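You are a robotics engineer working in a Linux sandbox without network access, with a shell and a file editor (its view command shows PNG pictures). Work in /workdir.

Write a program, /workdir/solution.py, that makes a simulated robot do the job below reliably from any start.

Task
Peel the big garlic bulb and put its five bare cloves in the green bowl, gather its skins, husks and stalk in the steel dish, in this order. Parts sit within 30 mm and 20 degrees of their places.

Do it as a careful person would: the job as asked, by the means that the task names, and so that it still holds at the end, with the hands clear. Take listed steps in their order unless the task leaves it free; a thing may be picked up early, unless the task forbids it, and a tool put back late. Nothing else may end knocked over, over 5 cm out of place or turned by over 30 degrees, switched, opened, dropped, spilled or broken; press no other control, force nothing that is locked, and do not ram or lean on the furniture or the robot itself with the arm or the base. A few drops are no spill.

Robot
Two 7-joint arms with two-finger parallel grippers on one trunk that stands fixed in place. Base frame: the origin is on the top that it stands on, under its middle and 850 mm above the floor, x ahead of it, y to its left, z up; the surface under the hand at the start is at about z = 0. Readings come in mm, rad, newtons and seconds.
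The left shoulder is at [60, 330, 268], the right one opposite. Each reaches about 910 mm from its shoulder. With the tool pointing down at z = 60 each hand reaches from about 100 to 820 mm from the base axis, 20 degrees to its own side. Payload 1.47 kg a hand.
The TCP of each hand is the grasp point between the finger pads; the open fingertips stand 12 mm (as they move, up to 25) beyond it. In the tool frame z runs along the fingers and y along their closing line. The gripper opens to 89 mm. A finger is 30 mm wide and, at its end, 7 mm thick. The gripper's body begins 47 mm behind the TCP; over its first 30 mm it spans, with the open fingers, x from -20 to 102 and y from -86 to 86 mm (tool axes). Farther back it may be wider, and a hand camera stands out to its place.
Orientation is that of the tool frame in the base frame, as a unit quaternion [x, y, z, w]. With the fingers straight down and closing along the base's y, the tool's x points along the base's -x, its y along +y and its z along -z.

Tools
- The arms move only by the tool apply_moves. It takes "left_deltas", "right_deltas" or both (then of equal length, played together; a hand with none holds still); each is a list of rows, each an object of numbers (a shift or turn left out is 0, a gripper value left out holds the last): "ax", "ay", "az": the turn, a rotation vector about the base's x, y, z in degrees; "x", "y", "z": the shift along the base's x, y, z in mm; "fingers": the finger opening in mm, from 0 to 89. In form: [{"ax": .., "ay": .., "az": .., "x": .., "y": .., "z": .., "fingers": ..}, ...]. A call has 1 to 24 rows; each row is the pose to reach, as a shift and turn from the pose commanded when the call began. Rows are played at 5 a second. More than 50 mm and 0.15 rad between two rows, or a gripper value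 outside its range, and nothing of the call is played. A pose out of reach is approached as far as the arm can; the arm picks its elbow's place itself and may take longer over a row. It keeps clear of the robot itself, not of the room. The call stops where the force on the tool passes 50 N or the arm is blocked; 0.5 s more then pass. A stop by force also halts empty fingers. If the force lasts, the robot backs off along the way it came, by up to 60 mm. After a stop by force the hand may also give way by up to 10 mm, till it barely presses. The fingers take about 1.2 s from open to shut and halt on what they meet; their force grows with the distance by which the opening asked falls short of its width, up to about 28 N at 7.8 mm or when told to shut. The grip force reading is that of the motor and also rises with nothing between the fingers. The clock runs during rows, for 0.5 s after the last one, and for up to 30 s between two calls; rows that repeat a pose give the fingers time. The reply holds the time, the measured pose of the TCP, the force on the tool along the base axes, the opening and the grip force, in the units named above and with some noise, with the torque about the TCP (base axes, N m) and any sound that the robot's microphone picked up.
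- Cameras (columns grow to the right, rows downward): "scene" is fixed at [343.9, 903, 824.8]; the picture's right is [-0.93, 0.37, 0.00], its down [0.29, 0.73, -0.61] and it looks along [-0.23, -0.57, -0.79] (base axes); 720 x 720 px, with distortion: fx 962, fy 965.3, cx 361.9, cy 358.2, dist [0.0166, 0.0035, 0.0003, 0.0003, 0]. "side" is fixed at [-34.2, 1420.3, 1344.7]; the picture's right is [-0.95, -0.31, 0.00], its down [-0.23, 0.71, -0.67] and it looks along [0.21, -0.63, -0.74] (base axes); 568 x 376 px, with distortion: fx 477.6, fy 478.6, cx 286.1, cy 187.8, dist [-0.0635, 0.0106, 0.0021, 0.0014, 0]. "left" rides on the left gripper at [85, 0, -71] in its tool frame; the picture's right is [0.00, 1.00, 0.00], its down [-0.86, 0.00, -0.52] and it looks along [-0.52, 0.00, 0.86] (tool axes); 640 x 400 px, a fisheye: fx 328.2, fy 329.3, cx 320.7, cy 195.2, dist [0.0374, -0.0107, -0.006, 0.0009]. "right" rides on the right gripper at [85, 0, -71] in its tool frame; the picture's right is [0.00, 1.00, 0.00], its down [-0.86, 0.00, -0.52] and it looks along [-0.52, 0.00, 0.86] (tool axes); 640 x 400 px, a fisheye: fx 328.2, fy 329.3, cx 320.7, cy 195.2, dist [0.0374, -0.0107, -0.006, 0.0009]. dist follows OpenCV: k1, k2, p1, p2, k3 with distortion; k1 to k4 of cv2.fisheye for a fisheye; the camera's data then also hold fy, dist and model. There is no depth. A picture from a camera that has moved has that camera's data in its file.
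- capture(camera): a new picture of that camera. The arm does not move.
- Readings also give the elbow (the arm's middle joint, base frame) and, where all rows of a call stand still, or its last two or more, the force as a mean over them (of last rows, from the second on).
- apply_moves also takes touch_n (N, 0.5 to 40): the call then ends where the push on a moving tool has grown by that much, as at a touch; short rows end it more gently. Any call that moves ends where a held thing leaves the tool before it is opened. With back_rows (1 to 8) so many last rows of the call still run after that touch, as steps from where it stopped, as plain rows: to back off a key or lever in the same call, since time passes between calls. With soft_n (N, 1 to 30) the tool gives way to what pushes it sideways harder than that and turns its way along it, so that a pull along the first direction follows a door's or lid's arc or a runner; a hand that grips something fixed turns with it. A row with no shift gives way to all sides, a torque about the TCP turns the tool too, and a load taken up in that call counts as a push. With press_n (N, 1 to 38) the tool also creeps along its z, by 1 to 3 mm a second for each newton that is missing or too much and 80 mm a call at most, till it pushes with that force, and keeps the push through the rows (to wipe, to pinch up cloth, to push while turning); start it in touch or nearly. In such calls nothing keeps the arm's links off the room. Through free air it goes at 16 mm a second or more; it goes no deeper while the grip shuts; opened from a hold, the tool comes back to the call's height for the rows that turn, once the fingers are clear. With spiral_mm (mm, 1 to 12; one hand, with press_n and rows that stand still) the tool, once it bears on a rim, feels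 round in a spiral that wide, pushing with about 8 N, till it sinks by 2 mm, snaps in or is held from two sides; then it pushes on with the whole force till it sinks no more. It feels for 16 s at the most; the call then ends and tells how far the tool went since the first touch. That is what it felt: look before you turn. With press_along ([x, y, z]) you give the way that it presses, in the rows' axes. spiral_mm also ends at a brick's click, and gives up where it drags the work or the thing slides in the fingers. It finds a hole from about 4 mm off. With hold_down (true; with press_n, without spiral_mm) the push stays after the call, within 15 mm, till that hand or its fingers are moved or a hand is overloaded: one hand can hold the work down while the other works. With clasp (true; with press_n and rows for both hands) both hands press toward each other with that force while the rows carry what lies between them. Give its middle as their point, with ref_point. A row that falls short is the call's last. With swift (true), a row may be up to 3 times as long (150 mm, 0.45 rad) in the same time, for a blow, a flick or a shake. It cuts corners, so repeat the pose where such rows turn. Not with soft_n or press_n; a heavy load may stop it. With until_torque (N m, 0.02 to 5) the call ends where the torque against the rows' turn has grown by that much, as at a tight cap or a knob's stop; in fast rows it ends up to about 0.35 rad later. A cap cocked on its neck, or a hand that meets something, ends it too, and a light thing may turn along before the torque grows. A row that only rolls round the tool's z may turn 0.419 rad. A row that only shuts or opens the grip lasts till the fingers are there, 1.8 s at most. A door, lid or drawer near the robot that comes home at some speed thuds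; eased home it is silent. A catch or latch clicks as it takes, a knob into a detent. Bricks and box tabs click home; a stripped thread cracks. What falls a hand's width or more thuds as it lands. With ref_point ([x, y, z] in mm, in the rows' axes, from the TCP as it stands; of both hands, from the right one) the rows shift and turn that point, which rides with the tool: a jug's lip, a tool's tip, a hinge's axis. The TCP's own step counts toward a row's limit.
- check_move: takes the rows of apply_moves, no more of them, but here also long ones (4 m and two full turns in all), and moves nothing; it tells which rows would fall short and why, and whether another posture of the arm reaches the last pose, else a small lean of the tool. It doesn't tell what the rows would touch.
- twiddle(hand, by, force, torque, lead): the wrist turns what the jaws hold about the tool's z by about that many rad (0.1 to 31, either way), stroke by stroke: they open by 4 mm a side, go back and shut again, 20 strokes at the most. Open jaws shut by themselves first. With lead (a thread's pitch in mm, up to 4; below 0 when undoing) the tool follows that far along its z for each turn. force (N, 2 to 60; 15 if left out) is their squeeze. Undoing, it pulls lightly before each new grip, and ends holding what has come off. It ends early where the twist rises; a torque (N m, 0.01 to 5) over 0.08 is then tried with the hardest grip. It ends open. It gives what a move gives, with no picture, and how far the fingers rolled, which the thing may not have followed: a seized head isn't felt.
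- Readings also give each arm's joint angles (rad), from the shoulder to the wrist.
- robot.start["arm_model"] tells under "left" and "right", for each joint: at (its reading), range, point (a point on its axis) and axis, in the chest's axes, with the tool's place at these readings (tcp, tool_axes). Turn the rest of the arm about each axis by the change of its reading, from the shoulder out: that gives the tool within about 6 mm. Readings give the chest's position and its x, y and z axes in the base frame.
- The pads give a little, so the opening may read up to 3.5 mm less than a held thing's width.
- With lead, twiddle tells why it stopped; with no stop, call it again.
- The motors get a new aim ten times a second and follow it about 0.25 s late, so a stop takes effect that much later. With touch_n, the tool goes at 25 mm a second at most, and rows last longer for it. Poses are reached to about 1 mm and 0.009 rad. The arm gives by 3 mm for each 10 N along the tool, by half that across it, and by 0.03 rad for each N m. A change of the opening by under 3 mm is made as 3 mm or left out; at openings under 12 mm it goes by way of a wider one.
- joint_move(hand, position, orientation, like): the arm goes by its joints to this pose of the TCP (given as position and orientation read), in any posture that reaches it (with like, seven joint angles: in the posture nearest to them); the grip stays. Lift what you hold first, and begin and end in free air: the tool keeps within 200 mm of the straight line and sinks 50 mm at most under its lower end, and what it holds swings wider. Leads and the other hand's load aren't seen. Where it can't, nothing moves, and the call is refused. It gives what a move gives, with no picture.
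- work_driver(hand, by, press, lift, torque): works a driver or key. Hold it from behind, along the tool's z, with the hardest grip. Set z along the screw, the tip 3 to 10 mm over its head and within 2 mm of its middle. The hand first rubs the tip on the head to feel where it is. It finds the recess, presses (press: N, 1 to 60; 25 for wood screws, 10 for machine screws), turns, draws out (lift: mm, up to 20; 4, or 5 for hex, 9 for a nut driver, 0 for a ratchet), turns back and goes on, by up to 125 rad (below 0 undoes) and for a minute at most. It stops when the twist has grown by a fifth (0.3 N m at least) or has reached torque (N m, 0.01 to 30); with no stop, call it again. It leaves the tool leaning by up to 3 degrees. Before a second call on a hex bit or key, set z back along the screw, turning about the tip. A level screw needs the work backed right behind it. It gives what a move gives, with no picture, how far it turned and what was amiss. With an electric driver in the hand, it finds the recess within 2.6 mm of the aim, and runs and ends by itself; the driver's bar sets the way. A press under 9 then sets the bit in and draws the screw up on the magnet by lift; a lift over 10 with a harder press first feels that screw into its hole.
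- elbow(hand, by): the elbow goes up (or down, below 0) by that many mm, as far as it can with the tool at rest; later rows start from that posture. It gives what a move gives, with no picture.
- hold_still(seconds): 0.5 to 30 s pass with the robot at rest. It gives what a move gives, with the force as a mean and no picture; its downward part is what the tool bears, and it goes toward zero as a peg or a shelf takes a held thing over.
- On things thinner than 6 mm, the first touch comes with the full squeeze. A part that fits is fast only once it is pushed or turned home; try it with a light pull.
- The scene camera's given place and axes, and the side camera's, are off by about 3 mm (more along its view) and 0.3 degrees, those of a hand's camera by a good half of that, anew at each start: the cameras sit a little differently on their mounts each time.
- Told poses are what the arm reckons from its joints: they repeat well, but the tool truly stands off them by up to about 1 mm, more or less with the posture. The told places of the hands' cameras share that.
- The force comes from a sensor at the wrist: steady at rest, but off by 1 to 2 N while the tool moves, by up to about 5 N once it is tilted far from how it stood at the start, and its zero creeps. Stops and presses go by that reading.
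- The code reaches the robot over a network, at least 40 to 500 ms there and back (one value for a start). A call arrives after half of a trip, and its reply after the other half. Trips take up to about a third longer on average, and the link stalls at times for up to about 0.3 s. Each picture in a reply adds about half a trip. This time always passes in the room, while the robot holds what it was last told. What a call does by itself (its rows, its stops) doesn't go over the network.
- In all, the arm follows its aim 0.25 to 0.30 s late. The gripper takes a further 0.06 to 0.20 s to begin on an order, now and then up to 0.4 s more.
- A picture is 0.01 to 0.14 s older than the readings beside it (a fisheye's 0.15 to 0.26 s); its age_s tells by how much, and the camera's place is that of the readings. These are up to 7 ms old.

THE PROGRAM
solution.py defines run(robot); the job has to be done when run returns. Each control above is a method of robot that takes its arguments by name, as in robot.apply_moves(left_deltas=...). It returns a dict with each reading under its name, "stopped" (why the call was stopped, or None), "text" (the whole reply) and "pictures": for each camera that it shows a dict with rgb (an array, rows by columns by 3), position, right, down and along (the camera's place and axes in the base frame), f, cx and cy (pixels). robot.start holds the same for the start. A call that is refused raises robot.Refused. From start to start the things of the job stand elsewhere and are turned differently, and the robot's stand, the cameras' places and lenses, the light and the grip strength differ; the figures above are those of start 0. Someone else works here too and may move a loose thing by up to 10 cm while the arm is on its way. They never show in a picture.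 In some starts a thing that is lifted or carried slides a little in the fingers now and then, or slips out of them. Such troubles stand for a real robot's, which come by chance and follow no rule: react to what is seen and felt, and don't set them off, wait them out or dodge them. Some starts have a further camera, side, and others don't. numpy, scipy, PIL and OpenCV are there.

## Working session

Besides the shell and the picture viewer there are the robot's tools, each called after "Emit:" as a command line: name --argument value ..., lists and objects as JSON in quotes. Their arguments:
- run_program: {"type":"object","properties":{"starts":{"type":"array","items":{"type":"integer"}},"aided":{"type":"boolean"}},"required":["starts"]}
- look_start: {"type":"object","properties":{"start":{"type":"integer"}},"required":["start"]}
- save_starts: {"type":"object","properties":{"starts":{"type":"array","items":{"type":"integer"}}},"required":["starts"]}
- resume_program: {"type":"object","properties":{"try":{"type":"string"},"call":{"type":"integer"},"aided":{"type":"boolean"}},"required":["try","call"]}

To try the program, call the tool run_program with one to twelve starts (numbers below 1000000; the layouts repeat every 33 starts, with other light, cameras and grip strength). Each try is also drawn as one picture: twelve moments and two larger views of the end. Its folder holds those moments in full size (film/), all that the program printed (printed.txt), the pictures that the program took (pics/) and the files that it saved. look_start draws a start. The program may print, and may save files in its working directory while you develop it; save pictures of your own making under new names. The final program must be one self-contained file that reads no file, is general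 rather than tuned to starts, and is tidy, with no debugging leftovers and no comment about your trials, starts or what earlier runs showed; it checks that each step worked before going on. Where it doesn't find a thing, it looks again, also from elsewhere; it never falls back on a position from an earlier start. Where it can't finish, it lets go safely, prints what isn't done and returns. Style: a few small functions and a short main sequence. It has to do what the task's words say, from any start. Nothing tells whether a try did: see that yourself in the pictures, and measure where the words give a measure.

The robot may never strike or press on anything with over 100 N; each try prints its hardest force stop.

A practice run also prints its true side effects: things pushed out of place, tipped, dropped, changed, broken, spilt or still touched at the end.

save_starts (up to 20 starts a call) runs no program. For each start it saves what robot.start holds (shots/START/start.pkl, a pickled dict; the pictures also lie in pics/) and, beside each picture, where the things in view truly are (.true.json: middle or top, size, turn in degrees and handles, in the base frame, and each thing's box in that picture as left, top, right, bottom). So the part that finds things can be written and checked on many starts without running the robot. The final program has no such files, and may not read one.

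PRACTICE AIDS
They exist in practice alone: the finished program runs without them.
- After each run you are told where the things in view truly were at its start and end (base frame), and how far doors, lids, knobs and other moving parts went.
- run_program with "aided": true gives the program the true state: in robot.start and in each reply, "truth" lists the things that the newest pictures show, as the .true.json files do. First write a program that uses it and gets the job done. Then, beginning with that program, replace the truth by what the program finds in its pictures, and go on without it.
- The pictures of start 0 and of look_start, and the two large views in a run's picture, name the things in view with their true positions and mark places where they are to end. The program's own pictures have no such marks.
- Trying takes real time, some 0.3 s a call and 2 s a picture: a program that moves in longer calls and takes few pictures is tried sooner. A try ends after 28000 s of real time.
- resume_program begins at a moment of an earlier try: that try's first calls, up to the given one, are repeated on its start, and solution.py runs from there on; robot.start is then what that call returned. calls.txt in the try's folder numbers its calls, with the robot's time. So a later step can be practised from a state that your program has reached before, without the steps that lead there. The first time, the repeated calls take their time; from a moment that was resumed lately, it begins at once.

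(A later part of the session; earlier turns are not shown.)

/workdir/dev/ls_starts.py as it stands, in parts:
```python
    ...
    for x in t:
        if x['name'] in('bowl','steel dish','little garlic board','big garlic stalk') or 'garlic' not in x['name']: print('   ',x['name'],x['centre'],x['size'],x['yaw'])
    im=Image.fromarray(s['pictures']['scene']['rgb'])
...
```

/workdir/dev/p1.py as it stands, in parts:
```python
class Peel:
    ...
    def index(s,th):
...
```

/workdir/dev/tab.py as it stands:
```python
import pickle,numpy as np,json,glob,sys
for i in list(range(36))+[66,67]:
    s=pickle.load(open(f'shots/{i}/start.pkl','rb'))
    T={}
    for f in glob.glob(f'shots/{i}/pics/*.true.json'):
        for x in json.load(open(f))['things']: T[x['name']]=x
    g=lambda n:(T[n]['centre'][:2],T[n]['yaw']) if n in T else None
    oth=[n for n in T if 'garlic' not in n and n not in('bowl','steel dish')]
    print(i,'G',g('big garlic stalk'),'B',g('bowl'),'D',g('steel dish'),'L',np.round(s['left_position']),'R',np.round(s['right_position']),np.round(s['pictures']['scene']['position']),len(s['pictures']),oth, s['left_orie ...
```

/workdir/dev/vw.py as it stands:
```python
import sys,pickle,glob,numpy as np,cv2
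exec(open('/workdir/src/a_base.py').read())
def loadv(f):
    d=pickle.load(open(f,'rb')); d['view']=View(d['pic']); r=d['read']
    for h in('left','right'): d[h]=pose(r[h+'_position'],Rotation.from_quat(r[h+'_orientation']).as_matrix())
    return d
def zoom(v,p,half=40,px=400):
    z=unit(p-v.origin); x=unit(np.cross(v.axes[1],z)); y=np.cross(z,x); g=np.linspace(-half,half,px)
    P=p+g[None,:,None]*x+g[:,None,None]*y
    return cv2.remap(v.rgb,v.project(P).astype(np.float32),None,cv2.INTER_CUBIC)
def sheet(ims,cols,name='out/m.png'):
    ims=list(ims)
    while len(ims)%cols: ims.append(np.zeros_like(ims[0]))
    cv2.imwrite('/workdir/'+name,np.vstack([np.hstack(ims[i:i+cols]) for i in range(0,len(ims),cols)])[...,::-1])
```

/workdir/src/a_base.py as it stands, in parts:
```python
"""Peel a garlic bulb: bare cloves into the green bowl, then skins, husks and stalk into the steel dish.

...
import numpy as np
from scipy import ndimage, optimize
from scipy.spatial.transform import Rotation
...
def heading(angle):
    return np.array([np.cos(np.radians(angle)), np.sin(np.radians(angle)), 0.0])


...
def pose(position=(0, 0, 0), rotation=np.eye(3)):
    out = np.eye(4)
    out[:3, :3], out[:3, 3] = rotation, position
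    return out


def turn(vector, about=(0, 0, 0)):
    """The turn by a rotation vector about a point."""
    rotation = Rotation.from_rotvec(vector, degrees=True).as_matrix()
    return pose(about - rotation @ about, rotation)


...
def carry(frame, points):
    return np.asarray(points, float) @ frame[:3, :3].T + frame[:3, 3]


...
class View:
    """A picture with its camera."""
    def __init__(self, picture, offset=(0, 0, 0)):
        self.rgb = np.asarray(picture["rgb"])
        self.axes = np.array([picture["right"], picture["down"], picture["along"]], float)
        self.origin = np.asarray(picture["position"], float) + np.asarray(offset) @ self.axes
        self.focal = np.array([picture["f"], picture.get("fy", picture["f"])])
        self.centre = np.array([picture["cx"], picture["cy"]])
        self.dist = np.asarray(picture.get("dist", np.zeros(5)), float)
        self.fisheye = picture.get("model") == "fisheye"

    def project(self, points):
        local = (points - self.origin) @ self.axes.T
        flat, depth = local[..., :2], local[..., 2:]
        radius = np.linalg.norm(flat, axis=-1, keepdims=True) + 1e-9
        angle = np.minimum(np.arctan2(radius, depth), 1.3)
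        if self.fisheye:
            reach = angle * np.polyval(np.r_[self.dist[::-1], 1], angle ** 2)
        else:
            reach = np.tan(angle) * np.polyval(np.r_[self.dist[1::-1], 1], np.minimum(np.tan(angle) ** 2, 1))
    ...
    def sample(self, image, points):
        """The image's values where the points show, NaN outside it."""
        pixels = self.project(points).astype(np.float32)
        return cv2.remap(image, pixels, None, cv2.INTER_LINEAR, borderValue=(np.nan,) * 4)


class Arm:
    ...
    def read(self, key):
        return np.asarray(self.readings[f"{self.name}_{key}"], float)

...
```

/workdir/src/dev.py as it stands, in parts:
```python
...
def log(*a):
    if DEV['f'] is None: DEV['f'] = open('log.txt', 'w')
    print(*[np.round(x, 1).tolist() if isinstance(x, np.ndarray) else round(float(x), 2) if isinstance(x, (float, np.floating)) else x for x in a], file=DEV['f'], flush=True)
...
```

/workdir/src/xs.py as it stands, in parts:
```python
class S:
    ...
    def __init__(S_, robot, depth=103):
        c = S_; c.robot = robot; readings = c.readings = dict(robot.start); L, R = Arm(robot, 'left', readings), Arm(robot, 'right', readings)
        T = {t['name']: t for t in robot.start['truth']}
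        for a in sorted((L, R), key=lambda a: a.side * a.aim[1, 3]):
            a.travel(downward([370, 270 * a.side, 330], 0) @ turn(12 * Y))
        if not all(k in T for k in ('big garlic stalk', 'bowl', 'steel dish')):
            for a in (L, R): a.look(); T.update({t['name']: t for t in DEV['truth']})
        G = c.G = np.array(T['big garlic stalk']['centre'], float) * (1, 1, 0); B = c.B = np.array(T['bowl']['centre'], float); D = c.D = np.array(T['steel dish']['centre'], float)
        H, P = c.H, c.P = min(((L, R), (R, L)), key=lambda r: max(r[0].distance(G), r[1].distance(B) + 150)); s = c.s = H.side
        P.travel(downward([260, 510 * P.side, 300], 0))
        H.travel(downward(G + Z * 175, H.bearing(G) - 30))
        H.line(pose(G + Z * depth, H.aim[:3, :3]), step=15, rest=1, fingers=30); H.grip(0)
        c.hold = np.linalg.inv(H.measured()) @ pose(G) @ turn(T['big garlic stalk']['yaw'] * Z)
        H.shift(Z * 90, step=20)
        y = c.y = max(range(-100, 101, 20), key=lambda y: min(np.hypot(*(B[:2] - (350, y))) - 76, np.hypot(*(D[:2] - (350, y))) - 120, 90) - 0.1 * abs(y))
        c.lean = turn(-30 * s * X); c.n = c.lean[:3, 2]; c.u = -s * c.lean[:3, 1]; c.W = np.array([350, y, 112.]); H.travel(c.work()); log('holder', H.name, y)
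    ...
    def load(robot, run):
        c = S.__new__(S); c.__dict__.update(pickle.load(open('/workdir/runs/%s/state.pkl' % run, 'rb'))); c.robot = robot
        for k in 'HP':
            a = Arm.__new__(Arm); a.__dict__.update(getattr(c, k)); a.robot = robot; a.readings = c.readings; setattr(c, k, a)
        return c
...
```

View /workdir/out/m.png

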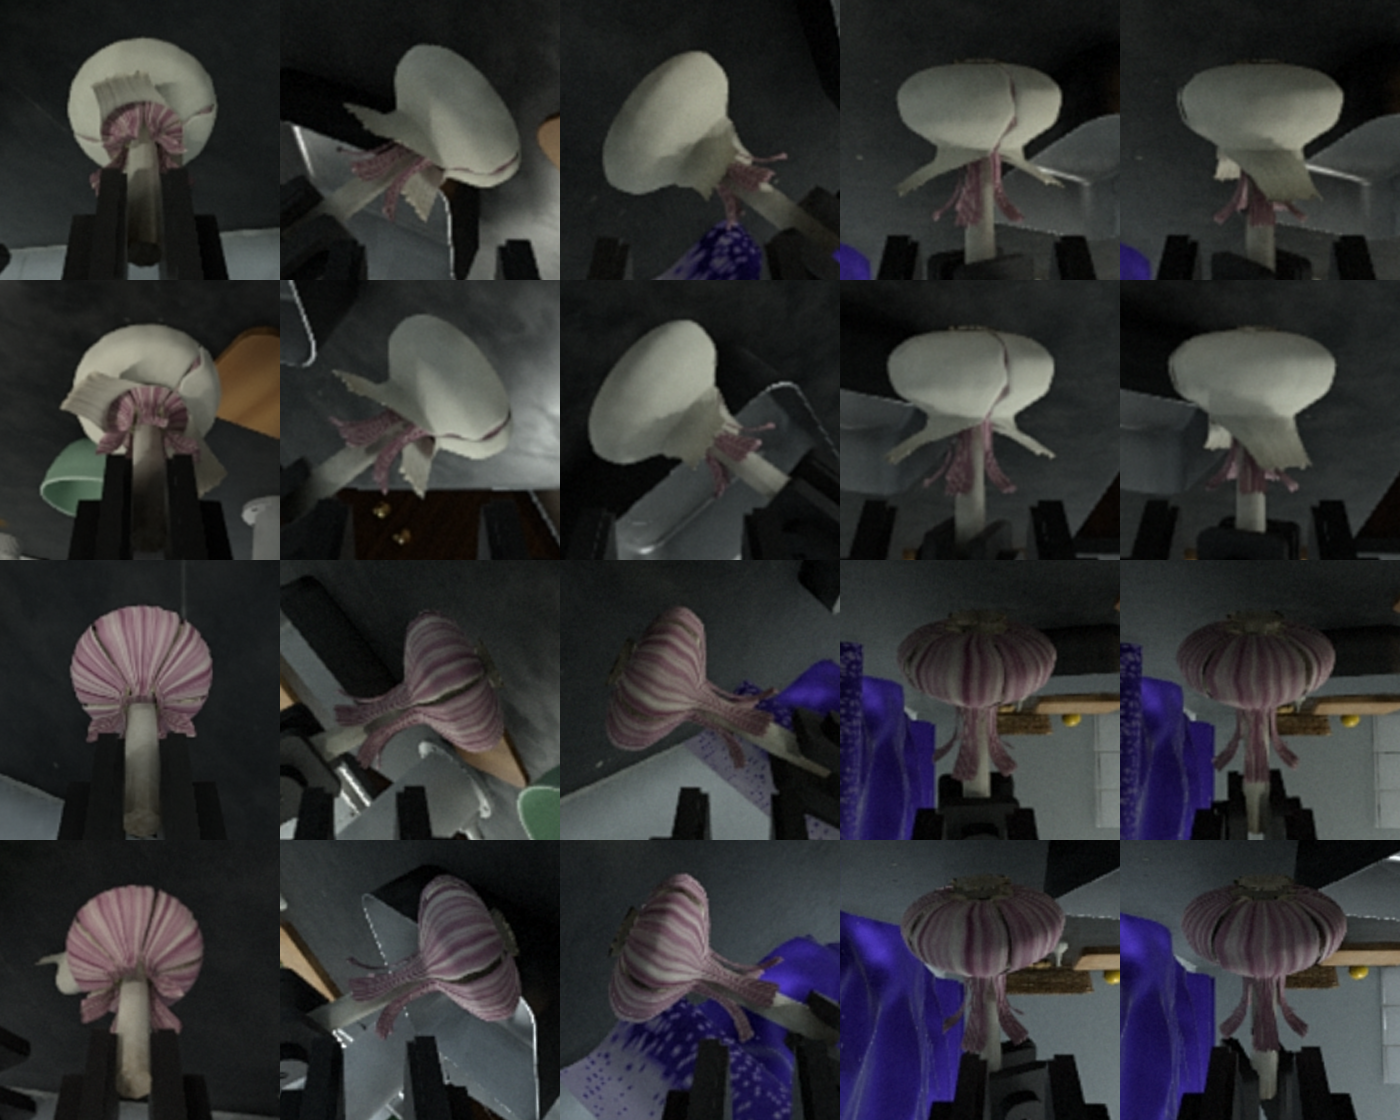

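```bash
cd /workdir; cat > src/b_bulb.py <<'E'
# ---------------------------------------------------------------- the bulb's shape and pose
# Its frame has z along the stalk, the root's underside at z = 0 and a skin's tab toward x.

def surface(rows, arc=None):
    """Dense points along rows of (radius, height): swept through an arc, or flat with a half width a row."""
    rows = np.array(rows, float)
    run = np.r_[0, np.cumsum(np.linalg.norm(np.diff(rows[:, :2], axis=0), axis=1))]
    points = []
    for radius, height, *half in interpolate.pchip_interpolate(run, rows, np.arange(0, run[-1], 0.45)):
        if arc:
            angles = np.radians(arc) * np.linspace(-0.5, 0.5, int(np.radians(arc) * radius / 0.45) + 2)
            points += [(radius * np.cos(a), radius * np.sin(a), height) for a in angles]
        else:
            points += [(radius, y, height) for y in np.linspace(-half[0], half[0], int(half[0] / 0.22))]
    return np.array(points)


BODIES = {
    "stalk": surface([(9, 8), (9, 11.5), (4, 12), (4, 40), (5, 96)], 360),
    "clove": surface([(9, 13), (18, 15), (23.5, 18.5), (26, 23.5), (23, 27.5), (14, 33), (4.5, 39.5)], 70),
    "husk": surface([(9, 11.5), (18, 13.5), (24.5, 17.5), (27.3, 23.5), (24, 28.5), (14, 35), (7, 41)], 70),
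    "skin": surface([(9, 10), (19, 12), (26, 16.5), (29.2, 24), (26, 31), (19, 37), (16.5, 41)], 178),
}
TABS = {
    "husk": surface([(6.5, 41, 4.2), (6.5, 48, 4.3), (8, 55, 4.4), (11.5, 60.5, 4.4), (16, 64, 4.4)]),
    "skin": surface([(16, 41, 9.5), (22, 47, 9.5), (31, 53, 9.5)]),
}
E
cat > src/c_fit.py <<'E'


def bulb_points(pieces):
    """The surface points of these pieces, each a (kind, angle), and the piece that each belongs to."""
    parts = [carry(turn(angle * Z), np.vstack([BODIES[kind], TABS.get(kind, np.zeros((0, 3)))])) for kind, angle in pieces]
    return np.vstack(parts), np.repeat(np.arange(len(parts)), [len(part) for part in parts])


def behind_fingers(view, hand, points):
    """Which points the shut fingers of that hand hide."""
    eye, ends = carry(np.linalg.inv(hand), view.origin), carry(np.linalg.inv(hand), points)
    hidden = np.zeros(len(points), bool)
    for box in ([(-16, -13, 0), (16, 13, 26)], [(-16, -20, -60), (16, 20, 15)]):
        cuts = (np.array(box)[:, None] - eye) / (ends - eye + 1e-9)
        hidden |= cuts.min(0).max(1) < np.minimum(cuts.max(0).min(1), 1)
    return hidden


def draw(view, points):
    """A picture of the points, 1.5 pixels a cell: the nearest one's number (or -1) and its distance."""
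    cells = np.round(view.project(points) / 1.5).astype(int)
    cells -= cells.min(0) - 3
    distance = np.linalg.norm(points - view.origin, axis=1)
    order = np.argsort(-distance)
    nearest = np.full(cells.max(0)[::-1] + 4, -1)
    nearest[cells[order, 1], cells[order, 0]] = order
    return nearest, np.where(nearest < 0, distance.max() + 10, distance[nearest]).astype(np.float32)


def outline(view, points):
    """The numbers of the points on an outline, and its outward direction in the picture."""
    nearest, depth = draw(view, points)
    rows, columns = np.nonzero(cv2.dilate(depth, np.uint8([[0, 1, 0], [1, 1, 1], [0, 1, 0]])) - depth > 6)
    near = np.mgrid[-3:4, -3:4].reshape(2, -1)
    beyond = depth[rows[:, None] + near[0], columns[:, None] + near[1]] - depth[rows, columns, None] > 5
    outward = (beyond * np.exp(-(near ** 2).sum(0) / 5)) @ near[::-1].T
    size = np.linalg.norm(outward, axis=1)
    keep = size > 2
    return nearest[rows, columns][keep], outward[keep] / size[keep, None]


def edge_offsets(view, pixels, outward, spread):
    """How far outward of each pixel an edge lies, within about that spread, and how clear it is."""
    steps = np.linspace(-2.5, 2.5, 21) * spread
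    at = (pixels[:, None] + steps[:, None] * outward[:, None]).astype(np.float32)
    slopes = [cv2.remap(slope, at, None, cv2.INTER_LINEAR) for slope in view.slopes()]
    across = np.linalg.norm(slopes[0] * outward[:, None, :1] + slopes[1] * outward[:, None, 1:], axis=2)
    weight = across ** 3 * np.exp(-0.5 * (steps / spread) ** 2) + 1e-12
    offset = weight @ steps / weight.sum(1)
    scatter = weight @ steps ** 2 / weight.sum(1) - offset ** 2
    strength = weight.max(1) ** (1 / 3)
    return offset, np.minimum(strength / 0.25, 1) ** 2 / (1 + scatter)


def fit_outlines(shots, points, place, doubts, spreads=(5, 4, 3, 2, 1.5, 1.2)):
    """The unknowns that lay the points' outlines on the pictures' edges, and the share of clear edges.

    A shot is (view, the holding hand's pose or None). place(unknowns, shot) gives the bulb's pose as seen
    there, and doubts tells how far from zero each unknown may be.
    """
    unknowns = np.zeros(len(doubts))
    for spread in spreads:
        marks = []
        for view, hand in shots:
            placed = carry(place(unknowns, (view, hand)), points)
            numbers, outward = outline(view, placed)
            if hand is not None:
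                seen = ~behind_fingers(view, hand, placed[numbers])
                numbers, outward = numbers[seen], outward[seen]
            marks.append((points[numbers], outward))
        for _ in range(3):
            slopes, misses, clear = [], [], []
            for shot, (marked, outward) in zip(shots, marks):
                pixels, *nudged = (shot[0].project(carry(place(unknowns + nudge, shot), marked))
                                   for nudge in np.vstack([0 * doubts, 0.01 * np.eye(len(doubts))]))
                offset, weight = edge_offsets(shot[0], pixels + 0.6 * outward, outward, spread)
                slopes.append((np.sum((nudged - pixels) * outward, axis=2) / 0.01 * weight ** 0.5).T)
                misses.append(offset * weight ** 0.5)
                clear.append(weight * np.exp(-offset ** 2))
            slopes, misses, prior = np.vstack(slopes), np.concatenate(misses), np.diag(10 / doubts ** 2)
            unknowns += np.linalg.solve(slopes.T @ slopes + prior, slopes.T @ misses - prior @ unknowns)
    return unknowns, np.concatenate(clear).mean()
E
python3 - <<'E'
p='/workdir/src/a_base.py'; s=open(p).read()
s=s.replace("from scipy import ndimage, optimize","from scipy import interpolate, ndimage")
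s=s.replace('''        self.fisheye = picture.get("model") == "fisheye"
''','''        self.fisheye = picture.get("model") == "fisheye"
        self._slopes = None

    def slopes(self):
        """How fast each colour changes along the rows and the columns, for its brightness."""
        if self._slopes is None:
            level = np.log(cv2.GaussianBlur(self.rgb.astype(np.float32), (0, 0), 0.8) + 25)
            self._slopes = [cv2.Sobel(level, -1, dx, 1 - dx) / 8 for dx in (1, 0)]
        return self._slopes
''')
open(p,'w').write(s)
E
cat > dev/f1.py <<'E'
exec(open('/workdir/dev/vw.py').read())
exec(open('/workdir/src/b_bulb.py').read()); exec(open('/workdir/src/c_fit.py').read())
import time
def getset(run,tag):
    ds=[d for d in map(loadv,sorted(glob.glob('runs/%s/v/*.pkl'%run))) if d['tag']==tag]; return ds
def solve(ds,pieces=None,dh=np.eye(4)):
    e=ds[0]['extra']; H=e['holder']; hold=e['hold']@dh
    for d in ds: d['view'].own=d['arm']==H
    shots=[(d['view'],d[H]) for d in ds]
    pts,lab=bulb_points([('stalk',0)]+[p for p in (pieces or e['left']) if p[0]!='clove' or ('husk',p[1]) not in e['left']])
    def place(u,shot):
        v,hand=shot; cam=u[6:9] if v.own else u[9:12]
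        return pose(-cam@v.axes+(0 if v.own else u[12:15]))@hand@hold@pose(u[:3])@turn(u[3:6],87*Z)
    u,q=fit_outlines(shots,pts,place,np.array([2,2,2,3,3,6]+[2.5]*6+[.7]*3,float))
    return u,q,shots,pts,place
def overlay(shot,pts,T,half=42,px=336):
    v=shot[0]; P=carry(T,pts); n,o=outline(v,P); k=~behind_fingers(v,shot[1],P[n]) if shot[1] is not None else np.ones(len(n),bool); n,o=n[k],o[k]
    pix=v.project(P[n])+0.6*o; c=v.project(carry(T,[0,0,40])); f=px/2/half*np.linalg.norm(carry(T,[0,0,40])-v.origin)/329
    im=cv2.warpAffine(v.rgb,np.array([[f,0,px/2-f*c[0]],[0,f,px/2-f*c[1]]]),(px,px),flags=cv2.INTER_CUBIC); im=cv2.convertScaleAbs(im,alpha=1.4)
    for p in (pix-c)*f+px/2: cv2.circle(im,(int(round(p[0])),int(round(p[1]))),0,(0,255,0),-1)
    return im
if __name__=='__main__':
    ims=[]
    for s in (1,9,14,24):
        for tag in ('calskin','calhusk'):
            t=time.time(); u,q,shots,pts,place=solve(getset('074_start%d'%s,tag)); print(s,tag,np.round(u,1).tolist(),round(q,2),len(pts),round(time.time()-t,1))
            if (s,tag) in ((9,'calskin'),(14,'calhusk'),(24,'calskin')): ims+=[overlay(shots[k],pts,place(u,shots[k])) for k in (0,1,5,7)]
    sheet(ims,4)
E
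python3 dev/f1.py
```

```text
1 calskin [-0.1, -0.3, -1.4, 0.6, 0.1, -0.2, 0.4, 1.6, -1.1, -1.4, 2.6, 2.9, -0.2, -0.1, 0.0] 0.22 85378 2.0
1 calhusk [-0.7, -0.4, -0.4, 0.2, -0.2, -1.1, 1.1, 1.7, -0.9, -1.7, 2.6, 3.1, 0.2, -0.0, 0.1] 0.2 48496 1.6
9 calskin [-0.8, 0.1, 0.6, -0.2, -0.7, -1.6, -0.8, 1.8, -1.4, -1.0, -2.7, 0.9, 1.0, 0.1, 0.3] 0.24 85378 3.0
9 calhusk [-0.1, -0.0, 1.8, 0.3, -0.2, -1.3, -1.2, 1.9, -1.2, -1.3, -2.8, 3.0, 1.8, -0.1, 0.5] 0.23 48496 1.5
14 calskin [-0.2, -0.2, 0.5, 0.0, -0.4, -1.3, 0.1, 0.6, 1.9, 2.2, -0.1, -0.3, -1.0, -0.0, -0.0] 0.23 85378 2.2
14 calhusk [0.3, -0.3, 1.4, 0.5, 0.7, 1.1, -0.3, 1.3, 1.6, 1.7, -0.1, 0.7, -0.4, 0.0, 0.1] 0.18 48496 1.2
24 calskin [-0.2, 0.5, -0.2, -0.9, -0.3, -1.5, -1.5, 0.1, -1.6, 2.7, 0.3, 2.3, -0.7, 0.1, 0.1] 0.23 85378 2.6
24 calhusk [-0.6, -0.1, 0.4, 0.1, -0.5, 1.2, -1.8, 0.8, -2.4, 2.2, 0.3, 2.5, -0.9, 0.0, 0.2] 0.21 48496 1.5
```

View /workdir/out/m.png

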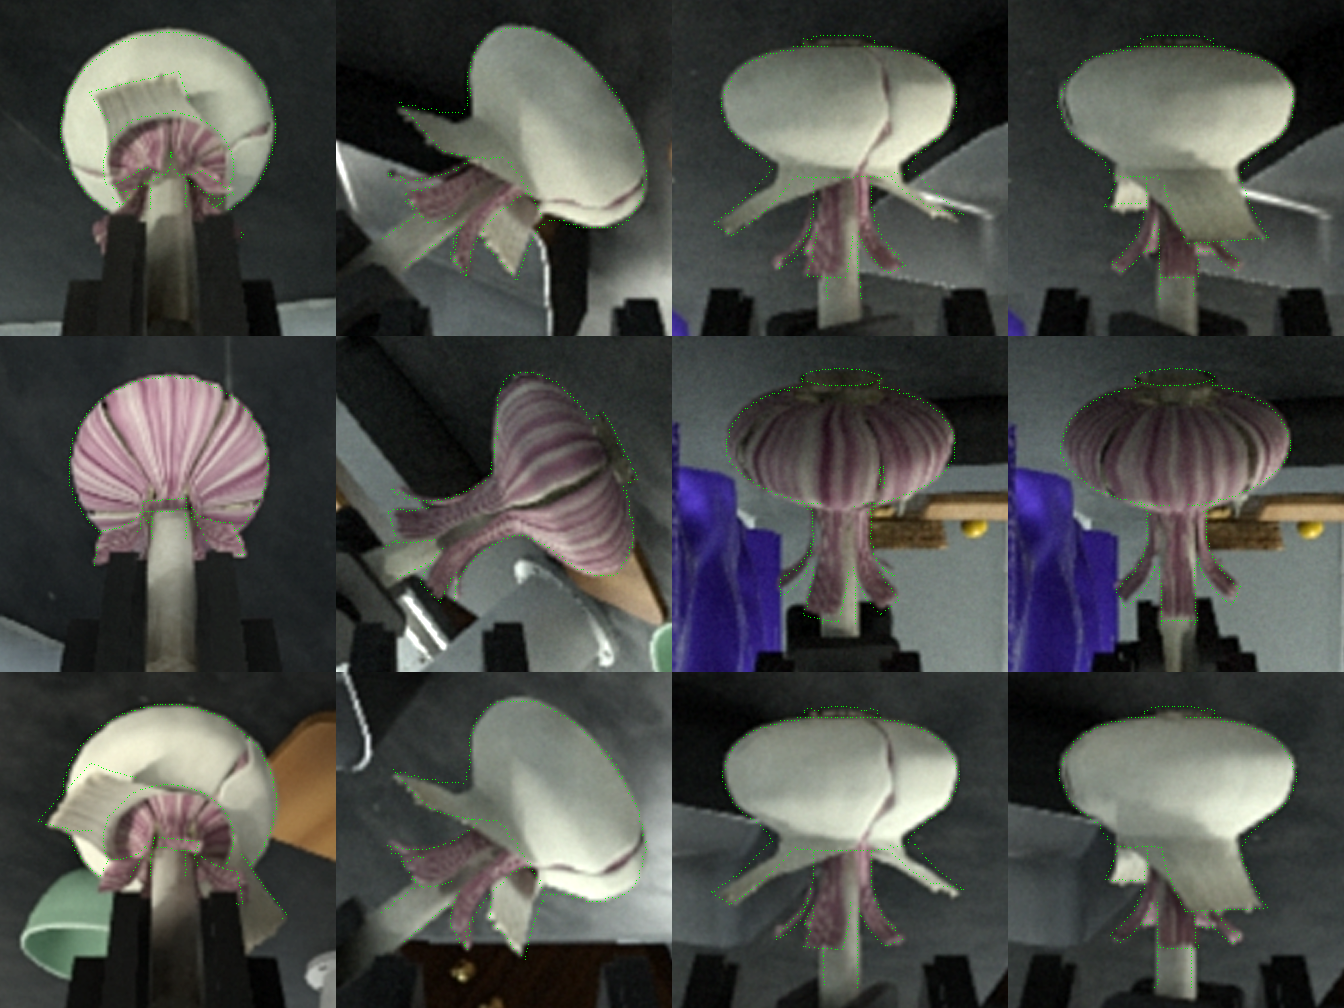

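```bash
cd /workdir; cat > dev/f2.py <<'E'
__name__='x'; exec(open('/workdir/dev/f1.py').read())
SH={('B','stalk'):([(9,9),(9,11.5),(4,12),(4,40),(4.6,70),(5,96)],360),
('B','clove'):([(9,13),(18,15),(23.5,18.5),(26,23.5),(23,27.5),(14,33),(4.5,39.5)],70),
('B','husk'):([(9,11.5),(18,13.5),(24.5,17.5),(27.3,23.5),(24,28.5),(14,35),(7,41)],70),
('B','skin'):([(9,10),(19,12),(26,16.5),(29.2,24),(26,31),(19,37),(16.5,41)],178),
('T','husk'):([(6.5,41,4.2),(6.5,48,4.3),(8,55,4.4),(11.5,60.5,4.4),(16,64,4.4)],None),
('T','skin'):([(16,41,9.5),(22,47,9.5),(31,53,9.5)],None)}
SH={k:[np.array(v[0],float),v[1]] for k,v in SH.items()}
def basis(key):
    rows,arc=SH[key]; P=surface(rows,arc); run=np.r_[0,np.cumsum(np.linalg.norm(np.diff(rows[:,:2],axis=0),axis=1))]; ss=np.arange(0,run[-1],0.45); prof=interpolate.pchip_interpolate(run,rows,ss)
    r=np.hypot(P[:,0],P[:,1]) if arc else P[:,0]
    from scipy.spatial import cKDTree
    i=cKDTree(prof[:,:2]).query(np.c_[r,P[:,2]])[1]; W=np.array([np.interp(ss[i],run,e) for e in np.eye(len(rows))]).T
    er=np.c_[P[:,:2]/r[:,None],0*r] if arc else np.tile(X,(len(P),1)); D=[er,np.tile(Z,(len(P),1))]+([] if arc else [np.c_[0*r,P[:,1]/prof[i,2],0*r]])
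    return P,W,np.stack(D,1)
sets=[]
for s in (1,9,14,24):
    sets+=[getset('074_start%d'%s,'calskin'),getset('074_start%d'%s,'calhusk')]
    for ds in (getset('074_start%d'%s,'husk'),getset('074_start%d'%s,'skin')[2:]): pass
    if s in (1,24): sets.append(getset('074_start%d'%s,'clove')[:2])
for it in range(4):
    Bs={k:basis(k) for k in SH}
    for k in SH: (BODIES if k[0]=='B' else TABS)[k[1]]=Bs[k][0]
    off={};n=0
    for k in SH: off[k]=n; n+=SH[k][0].size
    A=np.eye(n)*8; b=np.zeros(n); qs=[]
    for ds in sets:
        u,q,shots,pts,place=solve(ds); qs.append(q); e=ds[0]['extra']
        if it==3: print(np.round(u,1).tolist())
        meta=[]
        for kind,a in [('stalk',0)]+[p for p in e['left'] if p[0]!='clove' or ('husk',p[1]) not in e['left']]:
            for key in (('B',kind),('T',kind)):
                if key in SH: meta+=[(key,a,j) for j in range(len(Bs[key][0]))]
        for shot in shots:
            T=place(u,shot); v=shot[0]; P=carry(T,pts); nn,o=outline(v,P); k=~behind_fingers(v,shot[1],P[nn]); nn,o=nn[k],o[k]
            pix=v.project(P[nn]); d,w=edge_offsets(v,pix+0.6*o,o,1.5)
            G=np.stack([np.sum((v.project(P[nn]+0.01*T[:3,c])-pix)*o,1)/0.01 for c in range(3)],1)
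            for m,(j0) in enumerate(nn):
                key,a,j=meta[j0]; _,W,D=Bs[key]; g=(D[j]@turn(a*Z)[:3,:3].T)@G[m]; row=np.outer(W[j],g).ravel(); sl=slice(off[key],off[key]+len(row))
                A[sl,sl]+=w[m]*np.outer(row,row); b[sl]+=w[m]*row*d[m]
    x=np.linalg.solve(A,b)
    for k in SH: SH[k][0]+=x[off[k]:off[k]+SH[k][0].size].reshape(SH[k][0].shape)
    print(it,np.round(qs,2))
for k in SH: print(k,[tuple(r) for r in np.round(SH[k][0],1).tolist()])
E
python3 dev/f2.py
```

```text
0 [0.24 0.21 0.4  0.24 0.24 0.23 0.18 0.24 0.22 0.37]
1 [0.27 0.23 0.45 0.29 0.27 0.28 0.21 0.29 0.24 0.4 ]
2 [0.27 0.24 0.47 0.29 0.27 0.28 0.22 0.29 0.24 0.41]
[-0.2, -0.1, -1.0, 0.2, 0.1, -0.4, 0.8, 1.2, 0.3, -1.4, 2.8, 3.7, -0.1, -0.2, 0.0]
[-0.2, 0.0, -0.8, -0.1, -0.1, -0.9, 1.0, 1.0, 0.7, -1.6, 2.8, 2.6, 0.2, -0.1, -0.0]
[-0.2, 0.4, -0.9, 0.8, -0.0, -1.1, -0.2, 1.9, 0.7, -1.3, 2.0, 1.1, 0.2, -0.0, -0.1]
[-0.3, -0.3, 0.8, 0.1, -0.2, -1.2, -0.8, 1.4, -0.3, -1.2, -2.5, 1.5, 1.3, 0.0, 0.2]
[0.2, 0.0, 1.2, 0.0, -0.0, -1.2, -1.1, 1.2, 0.4, -1.4, -2.6, 1.1, 1.8, -0.1, 0.3]
[0.2, -0.2, 0.7, -0.0, -0.1, -0.9, 0.2, 0.2, 3.1, 2.0, 0.0, 0.3, -0.8, -0.1, -0.1]
[0.2, -0.2, 1.0, 0.2, 0.4, 2.2, 0.0, 0.6, 3.6, 1.8, -0.0, -0.2, -0.5, -0.0, -0.1]
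[0.2, -0.2, -0.1, -0.2, 0.1, -1.0, -1.6, -0.0, -0.5, 2.4, 0.2, 3.2, -0.9, 0.2, 0.1]
[-0.6, 0.0, 0.1, -0.1, -0.6, 0.7, -1.9, 0.2, -1.0, 2.0, 0.1, 2.7, -1.2, 0.1, 0.1]
[-0.5, -0.2, -0.5, 0.3, 0.5, -1.7, -1.4, -0.7, 0.3, 1.3, 0.0, 0.8, 0.0, 0.1, -0.1]
3 [0.28 0.24 0.48 0.29 0.27 0.28 0.23 0.29 0.24 0.43]
('B', 'stalk') [(9.0, 9.1), (8.7, 12.1), (4.0, 12.0), (4.7, 40.4), (5.4, 69.8), (5.5, 95.7)]
('B', 'clove') [(8.4, 13.1), (17.8, 14.6), (23.0, 18.1), (25.3, 21.9), (24.0, 27.0), (14.5, 34.3), (4.7, 40.1)]
('B', 'husk') [(8.9, 12.2), (16.6, 12.9), (24.7, 17.1), (26.9, 21.9), (24.8, 29.2), (13.4, 36.4), (7.6, 39.6)]
('B', 'skin') [(8.9, 10.7), (15.8, 11.3), (24.4, 14.8), (28.8, 20.7), (27.2, 29.2), (16.3, 38.4), (15.4, 40.0)]
('T', 'husk') [(7.1, 41.7, 4.0), (6.1, 47.9, 3.9), (7.9, 54.9, 3.7), (12.3, 60.6, 4.4), (16.3, 63.7, 4.2)]
('T', 'skin') [(15.3, 44.1, 10.8), (20.4, 47.8, 9.7), (30.4, 53.7, 8.1)]
```

```bash
cd /workdir; python3 - <<'E'
p='/workdir/src/b_bulb.py'; s=open(p).read(); s=s[:s.index('BODIES')]+'''BODIES = {
    "stalk": surface([(9, 9), (8.8, 12), (4, 12.2), (4.6, 40), (5.3, 70), (5.5, 96)], 360),
    "clove": surface([(8.4, 13.1), (17.8, 14.6), (23, 18.1), (25.3, 21.9), (24, 27), (14.5, 34.3), (4.7, 40)], 70),
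    "husk": surface([(8.9, 12.2), (16.6, 12.9), (24.7, 17.1), (26.9, 21.9), (24.8, 29.2), (13.4, 36.4), (7, 41)], 70),
    "skin": surface([(8.9, 10.7), (15.8, 11.3), (24.4, 14.8), (28.8, 20.7), (27.2, 29.2), (16.3, 38.4), (15, 43.5)], 178),
}
TABS = {
    "husk": surface([(7, 41, 4), (6.3, 47.9, 3.9), (7.9, 54.9, 3.9), (12.3, 60.6, 4.3), (16.3, 63.7, 4.2)]),
    "skin": surface([(15, 43.8, 10.8), (20.4, 47.8, 9.7), (30.4, 53.7, 8.3)]),
}
'''
open(p,'w').write(s)
E
cat > dev/c1.py <<'E'
exec(open('/workdir/dev/vw.py').read())
import json,os
def lc(c): c=np.array(c,float)+1; return '%3d %5.2f %5.2f'%(c[1],np.log(c[0]/c[1]),np.log(c[2]/c[1]))
R={}
for s in list(range(36))+[66,67]:
    st=pickle.load(open('shots/%d/start.pkl'%s,'rb'))
    for cam in ('left','right'):
        v=View(st['pictures'][cam]); f=glob.glob('shots/%d/pics/*%s.true.json'%(s,cam))[0]; T=json.load(open(f)); T=T if isinstance(T,list) else T.get('things',T)
        rgb=v.rgb.astype(np.float32); T={t['name']:t for t in T}
        def put(k,pts):
            c=v.sample(rgb,np.array(pts,float)[None])[0]; c=c[~np.isnan(c[:,0])]
            if len(c)>3: c=np.median(c,0)+1; R.setdefault(k,[]).append([c[1],np.log(c[0]/c[1]),np.log(c[2]/c[1])]); return R[k][-1]
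        mid=rgb[60:250,200:440].reshape(-1,3); c=np.median(mid,0)+1; R.setdefault('counter',[]).append([c[1],np.log(c[0]/c[1]),np.log(c[2]/c[1])])
        ring=lambda t,r,z:[np.array(t['centre'])*(1,1,0)+r*heading(a)+z*Z for a in range(0,360,20)]
        if 'bowl' in T: put('bowl',ring(T['bowl'],40,60))
        if 'little garlic board' in T: put('board',ring(T['little garlic board'],48,8))
        if 'big garlic stalk' in T: put('skin',ring(T['big garlic stalk'],20,24))
        if 'steel dish' in T: put('dish',ring(T['steel dish'],50,55))
for k,a in R.items():
    a=np.array(a); print(k,len(a),*[np.round(np.percentile(a[:,i],[0,10,50,90,100]),2) for i in range(3)])
E
python3 dev/c1.py; python3 - <<'E'
import pickle
st=pickle.load(open('/workdir/shots/3/start.pkl','rb')); print(st.keys(), st['pictures'].keys())
E
```

```text
counter 76 [ 21.   24.   29.   78.5 106. ] [-0.2  -0.15 -0.08  0.05  0.11] [-0.17 -0.14  0.    0.07  0.1 ]
bowl 39 [ 67.9   73.17  98.18 117.55 132.87] [-0.4  -0.33 -0.29 -0.23 -0.2 ] [-0.24 -0.23 -0.18 -0.15 -0.11]
board 13 [ 48.27  56.48  60.77  79.   114.52] [0.14 0.2  0.29 0.35 0.38] [-0.56 -0.53 -0.47 -0.4  -0.4 ]
skin 10 [ 79.87  88.45 109.77 150.92 161.37] [-0.09 -0.07 -0.02  0.03  0.04] [-0.14 -0.13 -0.08 -0.05 -0.02]
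dish 19 [ 67.99  68.7   79.74  96.75 103.95] [-0.14 -0.11 -0.07 -0.02  0.01] [-0.08 -0.05 -0.01  0.03  0.04]
dict_keys(['stopped', 'text', 'clock', 'left_position', 'left_orientation', 'left_contact_force', 'left_moment', 'left_finger_gap', 'left_finger_force', 'left_joint angles', 'left_elbow', 'right_position', 'right_orientation', 'right_contact_force', 'right_moment', 'right_finger_gap', 'right_finger_force', 'right_joint angles', 'right_elbow', 'chest position', 'chest axes', 'pictures', 'arm_model']) dict_keys(['scene', 'right', 'left', 'side'])
```

```bash
cd /workdir; cat > dev/u1.py <<'E'
exec(open('/workdir/dev/vw.py').read())
ims=[]
for f in sorted(glob.glob('runs/067_start9/v/*.pkl'))[:4]:
    d=loadv(f); ims.append(d['view'].rgb); print(d['arm'],d['view'].origin.round(),d['view'].axes[2].round(2))
sheet(ims,2)
E
python3 dev/u1.py; python3 dev/tab.py | cut -c1-150 | head -36
```

```text
left [438. 270. 416.] [-0.33 -0.   -0.95]
right [ 438. -269.  416.] [-0.33  0.   -0.94]
left [313. -16. 245.] [-0.52  0.03 -0.86]
left [222. -96. 245.] [ 0.04  0.52 -0.85]
0 G ([183.0, 266.0], -82.0) B ([256.0, 72.0], -173.0) D ([185.0, 521.0], -138.0) L [451. 485. 273.] R [455.  84. 282.] [344. 903. 825.] 4 [] [0.0, 1.0
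1 G ([202.0, -166.0], -101.0) B ([272.0, -340.0], -83.0) D ([206.0, 88.0], -23.0) L [462. -11. 335.] R [ 371. -523.  317.] [ 342. -918.  651.] 4 [] [0
2 G ([144.0, -60.0], 57.0) B ([65.0, 171.0], -107.0) D ([239.0, -269.0], 11.0) L [491.  -1. 350.] R [ 665. -330.  216.] [678. 601. 782.] 4 [] [0.0, 1.
3 G ([198.0, -204.0], -78.0) B ([384.0, -285.0], 54.0) D ([191.0, 60.0], -42.0) L [386. -65. 320.] R [ 436. -484.  364.] [ 415. -912. 1151.] 4 [] [0.0
4 G ([233.0, 13.0], 73.0) B ([265.0, 214.0], -145.0) D ([251.0, -204.0], 128.0) L [450. 199. 314.] R [ 374. -120.  361.] [ 609. -494.  760.] 4 [] [0.0
5 G ([179.0, -113.0], -91.0) B ([394.0, -206.0], -1.0) D ([238.0, 82.0], -112.0) L [462. -29. 346.] R [ 396. -460.  371.] [ 325. -734.  811.] 4 [] [0.
6 G ([189.0, -136.0], -83.0) B ([447.0, -222.0], 137.0) D ([199.0, 77.0], 130.0) L [463.  29. 308.] R [ 424. -441.  266.] [305. 558. 766.] 4 [] [0.001
7 G ([157.0, -27.0], -76.0) B ([285.0, -271.0], 165.0) D ([250.0, 228.0], 49.0) L [382.  84. 289.] R [ 413. -209.  284.] [154. 747. 689.] 4 [] [0.0, 1
8 G ([200.0, 184.0], -95.0) B ([209.0, -46.0], 132.0) D ([241.0, 502.0], -116.0) L [412. 450. 272.] R [386.  62. 346.] [271. 949. 727.] 4 [] [0.0, 1.0
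9 G ([229.0, -11.0], -78.0) B ([217.0, -211.0], -115.0) D ([254.0, 211.0], 60.0) L [372. 123. 316.] R [ 404. -226.  275.] [-208. -415.  784.] 4 [] [0.
10 G ([218.0, -219.0], -121.0) B ([230.0, -452.0], 130.0) D ([217.0, 84.0], -79.0) L [386. -68. 306.] R [ 348. -538.  368.] [-785. -393.  931.] 4 [] [
11 G ([226.0, -128.0], -117.0) B ([252.0, -407.0], -21.0) D ([213.0, 92.0], -99.0) L [384. -76. 349.] R [ 365. -472.  360.] [303. 474. 812.] 4 [] [0.0
12 G ([204.0, -103.0], -86.0) B ([253.0, -304.0], -46.0) D ([186.0, 115.0], -58.0) L [462.  25. 313.] R [ 437. -481.  301.] [515. 596. 636.] 4 [] [0.0
13 G ([137.0, -7.0], -98.0) B ([247.0, -265.0], 140.0) D ([244.0, 222.0], -118.0) L [370. 128. 356.] R [ 357. -160.  369.] [-310. -378.  894.] 4 [] [0
14 G ([166.0, 224.0], -90.0) B ([166.0, 16.0], -131.0) D ([247.0, 441.0], -159.0) L [430. 475. 264.] R [461.  31. 311.] [-854.  193.  786.] 4 [] [0.0,
15 G ([169.0, -16.0], -73.0) B ([274.0, -206.0], -96.0) D ([234.0, 200.0], -108.0) L [432. 166. 295.] R [ 399. -234.  336.] [ -64. -465.  835.] 4 [] [
16 G ([173.0, 197.0], 57.0) B ([227.0, 394.0], 20.0) D ([191.0, -39.0], -96.0) L [414. 490. 262.] R [502.  13. 320.] [198. 826. 761.] 4 [] [-0.001, 1.
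17 G ([231.0, 306.0], -91.0) B ([110.0, 150.0], 3.0) D ([236.0, 513.0], -27.0) L [186. 710. 280.] R [463.   1. 345.] [ 341. -235.  902.] 4 [] [0.0, 1.
18 G ([171.0, -32.0], -79.0) B ([431.0, -194.0], -60.0) D ([262.0, 194.0], -30.0) L [423. 188. 313.] R [ 362. -150.  315.] [242. 748. 726.] 4 [] [0.0,
19 G ([222.0, 313.0], -96.0) B ([341.0, 126.0], -14.0) D ([118.0, 529.0], -118.0) L [186. 710. 304.] R [388.  47. 361.] [ 576. 1276.  857.] 4 [] [0.00
20 G ([207.0, -98.0], -101.0) B ([345.0, -323.0], 84.0) D ([201.0, 113.0], -137.0) L [463.   9. 302.] R [ 459. -415.  323.] [451. 647. 622.] 4 [] [0.0
21 G ([265.0, 31.0], 103.0) B ([268.0, 209.0], -93.0) D ([260.0, -183.0], 97.0) L [462. 193. 298.] R [ 372. -121.  336.] [ 677. -529.  595.] 4 [] [-0.
22 G ([226.0, 191.0], -119.0) B ([191.0, -39.0], -167.0) D ([272.0, 490.0], -128.0) L [406. 501. 336.] R [384.  76. 350.] [-768.  322.  996.] 4 [] [0.
23 G ([233.0, 271.0], -66.0) B ([345.0, 100.0], 95.0) D ([112.0, 534.0], -54.0) L [366. 499. 371.] R [463.  19. 271.] [537. 951. 727.] 4 [] [0.0, 1.0,
24 G ([230.0, 105.0], 88.0) B ([296.0, 290.0], -18.0) D ([228.0, -170.0], 156.0) L [421. 317. 270.] R [463.   3. 344.] [ 875. -346.  600.] 4 [] [0.0, 
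25 G ([235.0, -333.0], 56.0) B ([196.0, -142.0], 159.0) D ([243.0, -562.0], 157.0) L [388. -55. 340.] R [  69. -730.  294.] [ 321. -869.  897.] 4 [] [
26 G ([221.0, 191.0], -108.0) B ([207.0, -108.0], -146.0) D ([253.0, 428.0], -132.0) L [415. 488. 270.] R [391.  29. 300.] [ 445. -540.  755.] 4 [] [0
27 G ([181.0, -89.0], -118.0) B ([248.0, -284.0], 73.0) D ([250.0, 140.0], 118.0) L [462.  29. 322.] R [ 355. -298.  327.] [581. 466. 714.] 4 [] [0.0,
28 G ([215.0, -109.0], -93.0) B ([418.0, -215.0], 68.0) D ([188.0, 121.0], -82.0) L [389.  42. 301.] R [ 354. -298.  335.] [-246. -482.  760.] 4 [] [0
29 G ([200.0, -116.0], -100.0) B ([266.0, -314.0], -107.0) D ([168.0, 89.0], -86.0) L [454. -92. 266.] R [ 437. -468.  295.] [ 288. -771.  807.] 4 [] 
30 G ([209.0, -94.0], 84.0) B ([194.0, 133.0], 101.0) D ([302.0, -310.0], -111.0) L [462. -18. 262.] R [ 461. -459.  287.] [469. 585. 674.] 4 [] [0.0,
31 G ([228.0, 268.0], -121.0) B ([223.0, 0.0], -45.0) D ([141.0, 585.0], 46.0) L [378. 517. 299.] R [385.  71. 313.] [ 97. 940. 865.] 4 [] [0.0, 1.0, 
32 G ([242.0, -121.0], 92.0) B ([193.0, 137.0], 87.0) D ([268.0, -313.0], 102.0) L [463. -11. 325.] R [ 469. -441.  310.] [684. 825. 880.] 4 [] [0.0, 
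33 G ([182.0, 266.0], -82.0) B ([256.0, 72.0], -173.0) D ([185.0, 521.0], -138.0) L [420. 516. 292.] R [511.  16. 268.] [ 274. 1057.  649.] 4 [] [0.0,
34 G ([202.0, -166.0], -101.0) B ([272.0, -340.0], -83.0) D ([206.0, 88.0], -23.0) L [387. -61. 295.] R [ 408. -437.  262.] [ 232. -736.  772.] 4 [] [
35 G ([144.0, -60.0], 57.0) B ([65.0, 171.0], -107.0) D ([239.0, -269.0], 11.0) L [462. -23. 317.] R [ 665. -330.  216.] [ 492. -590.  975.] 4 [] [0.0
```

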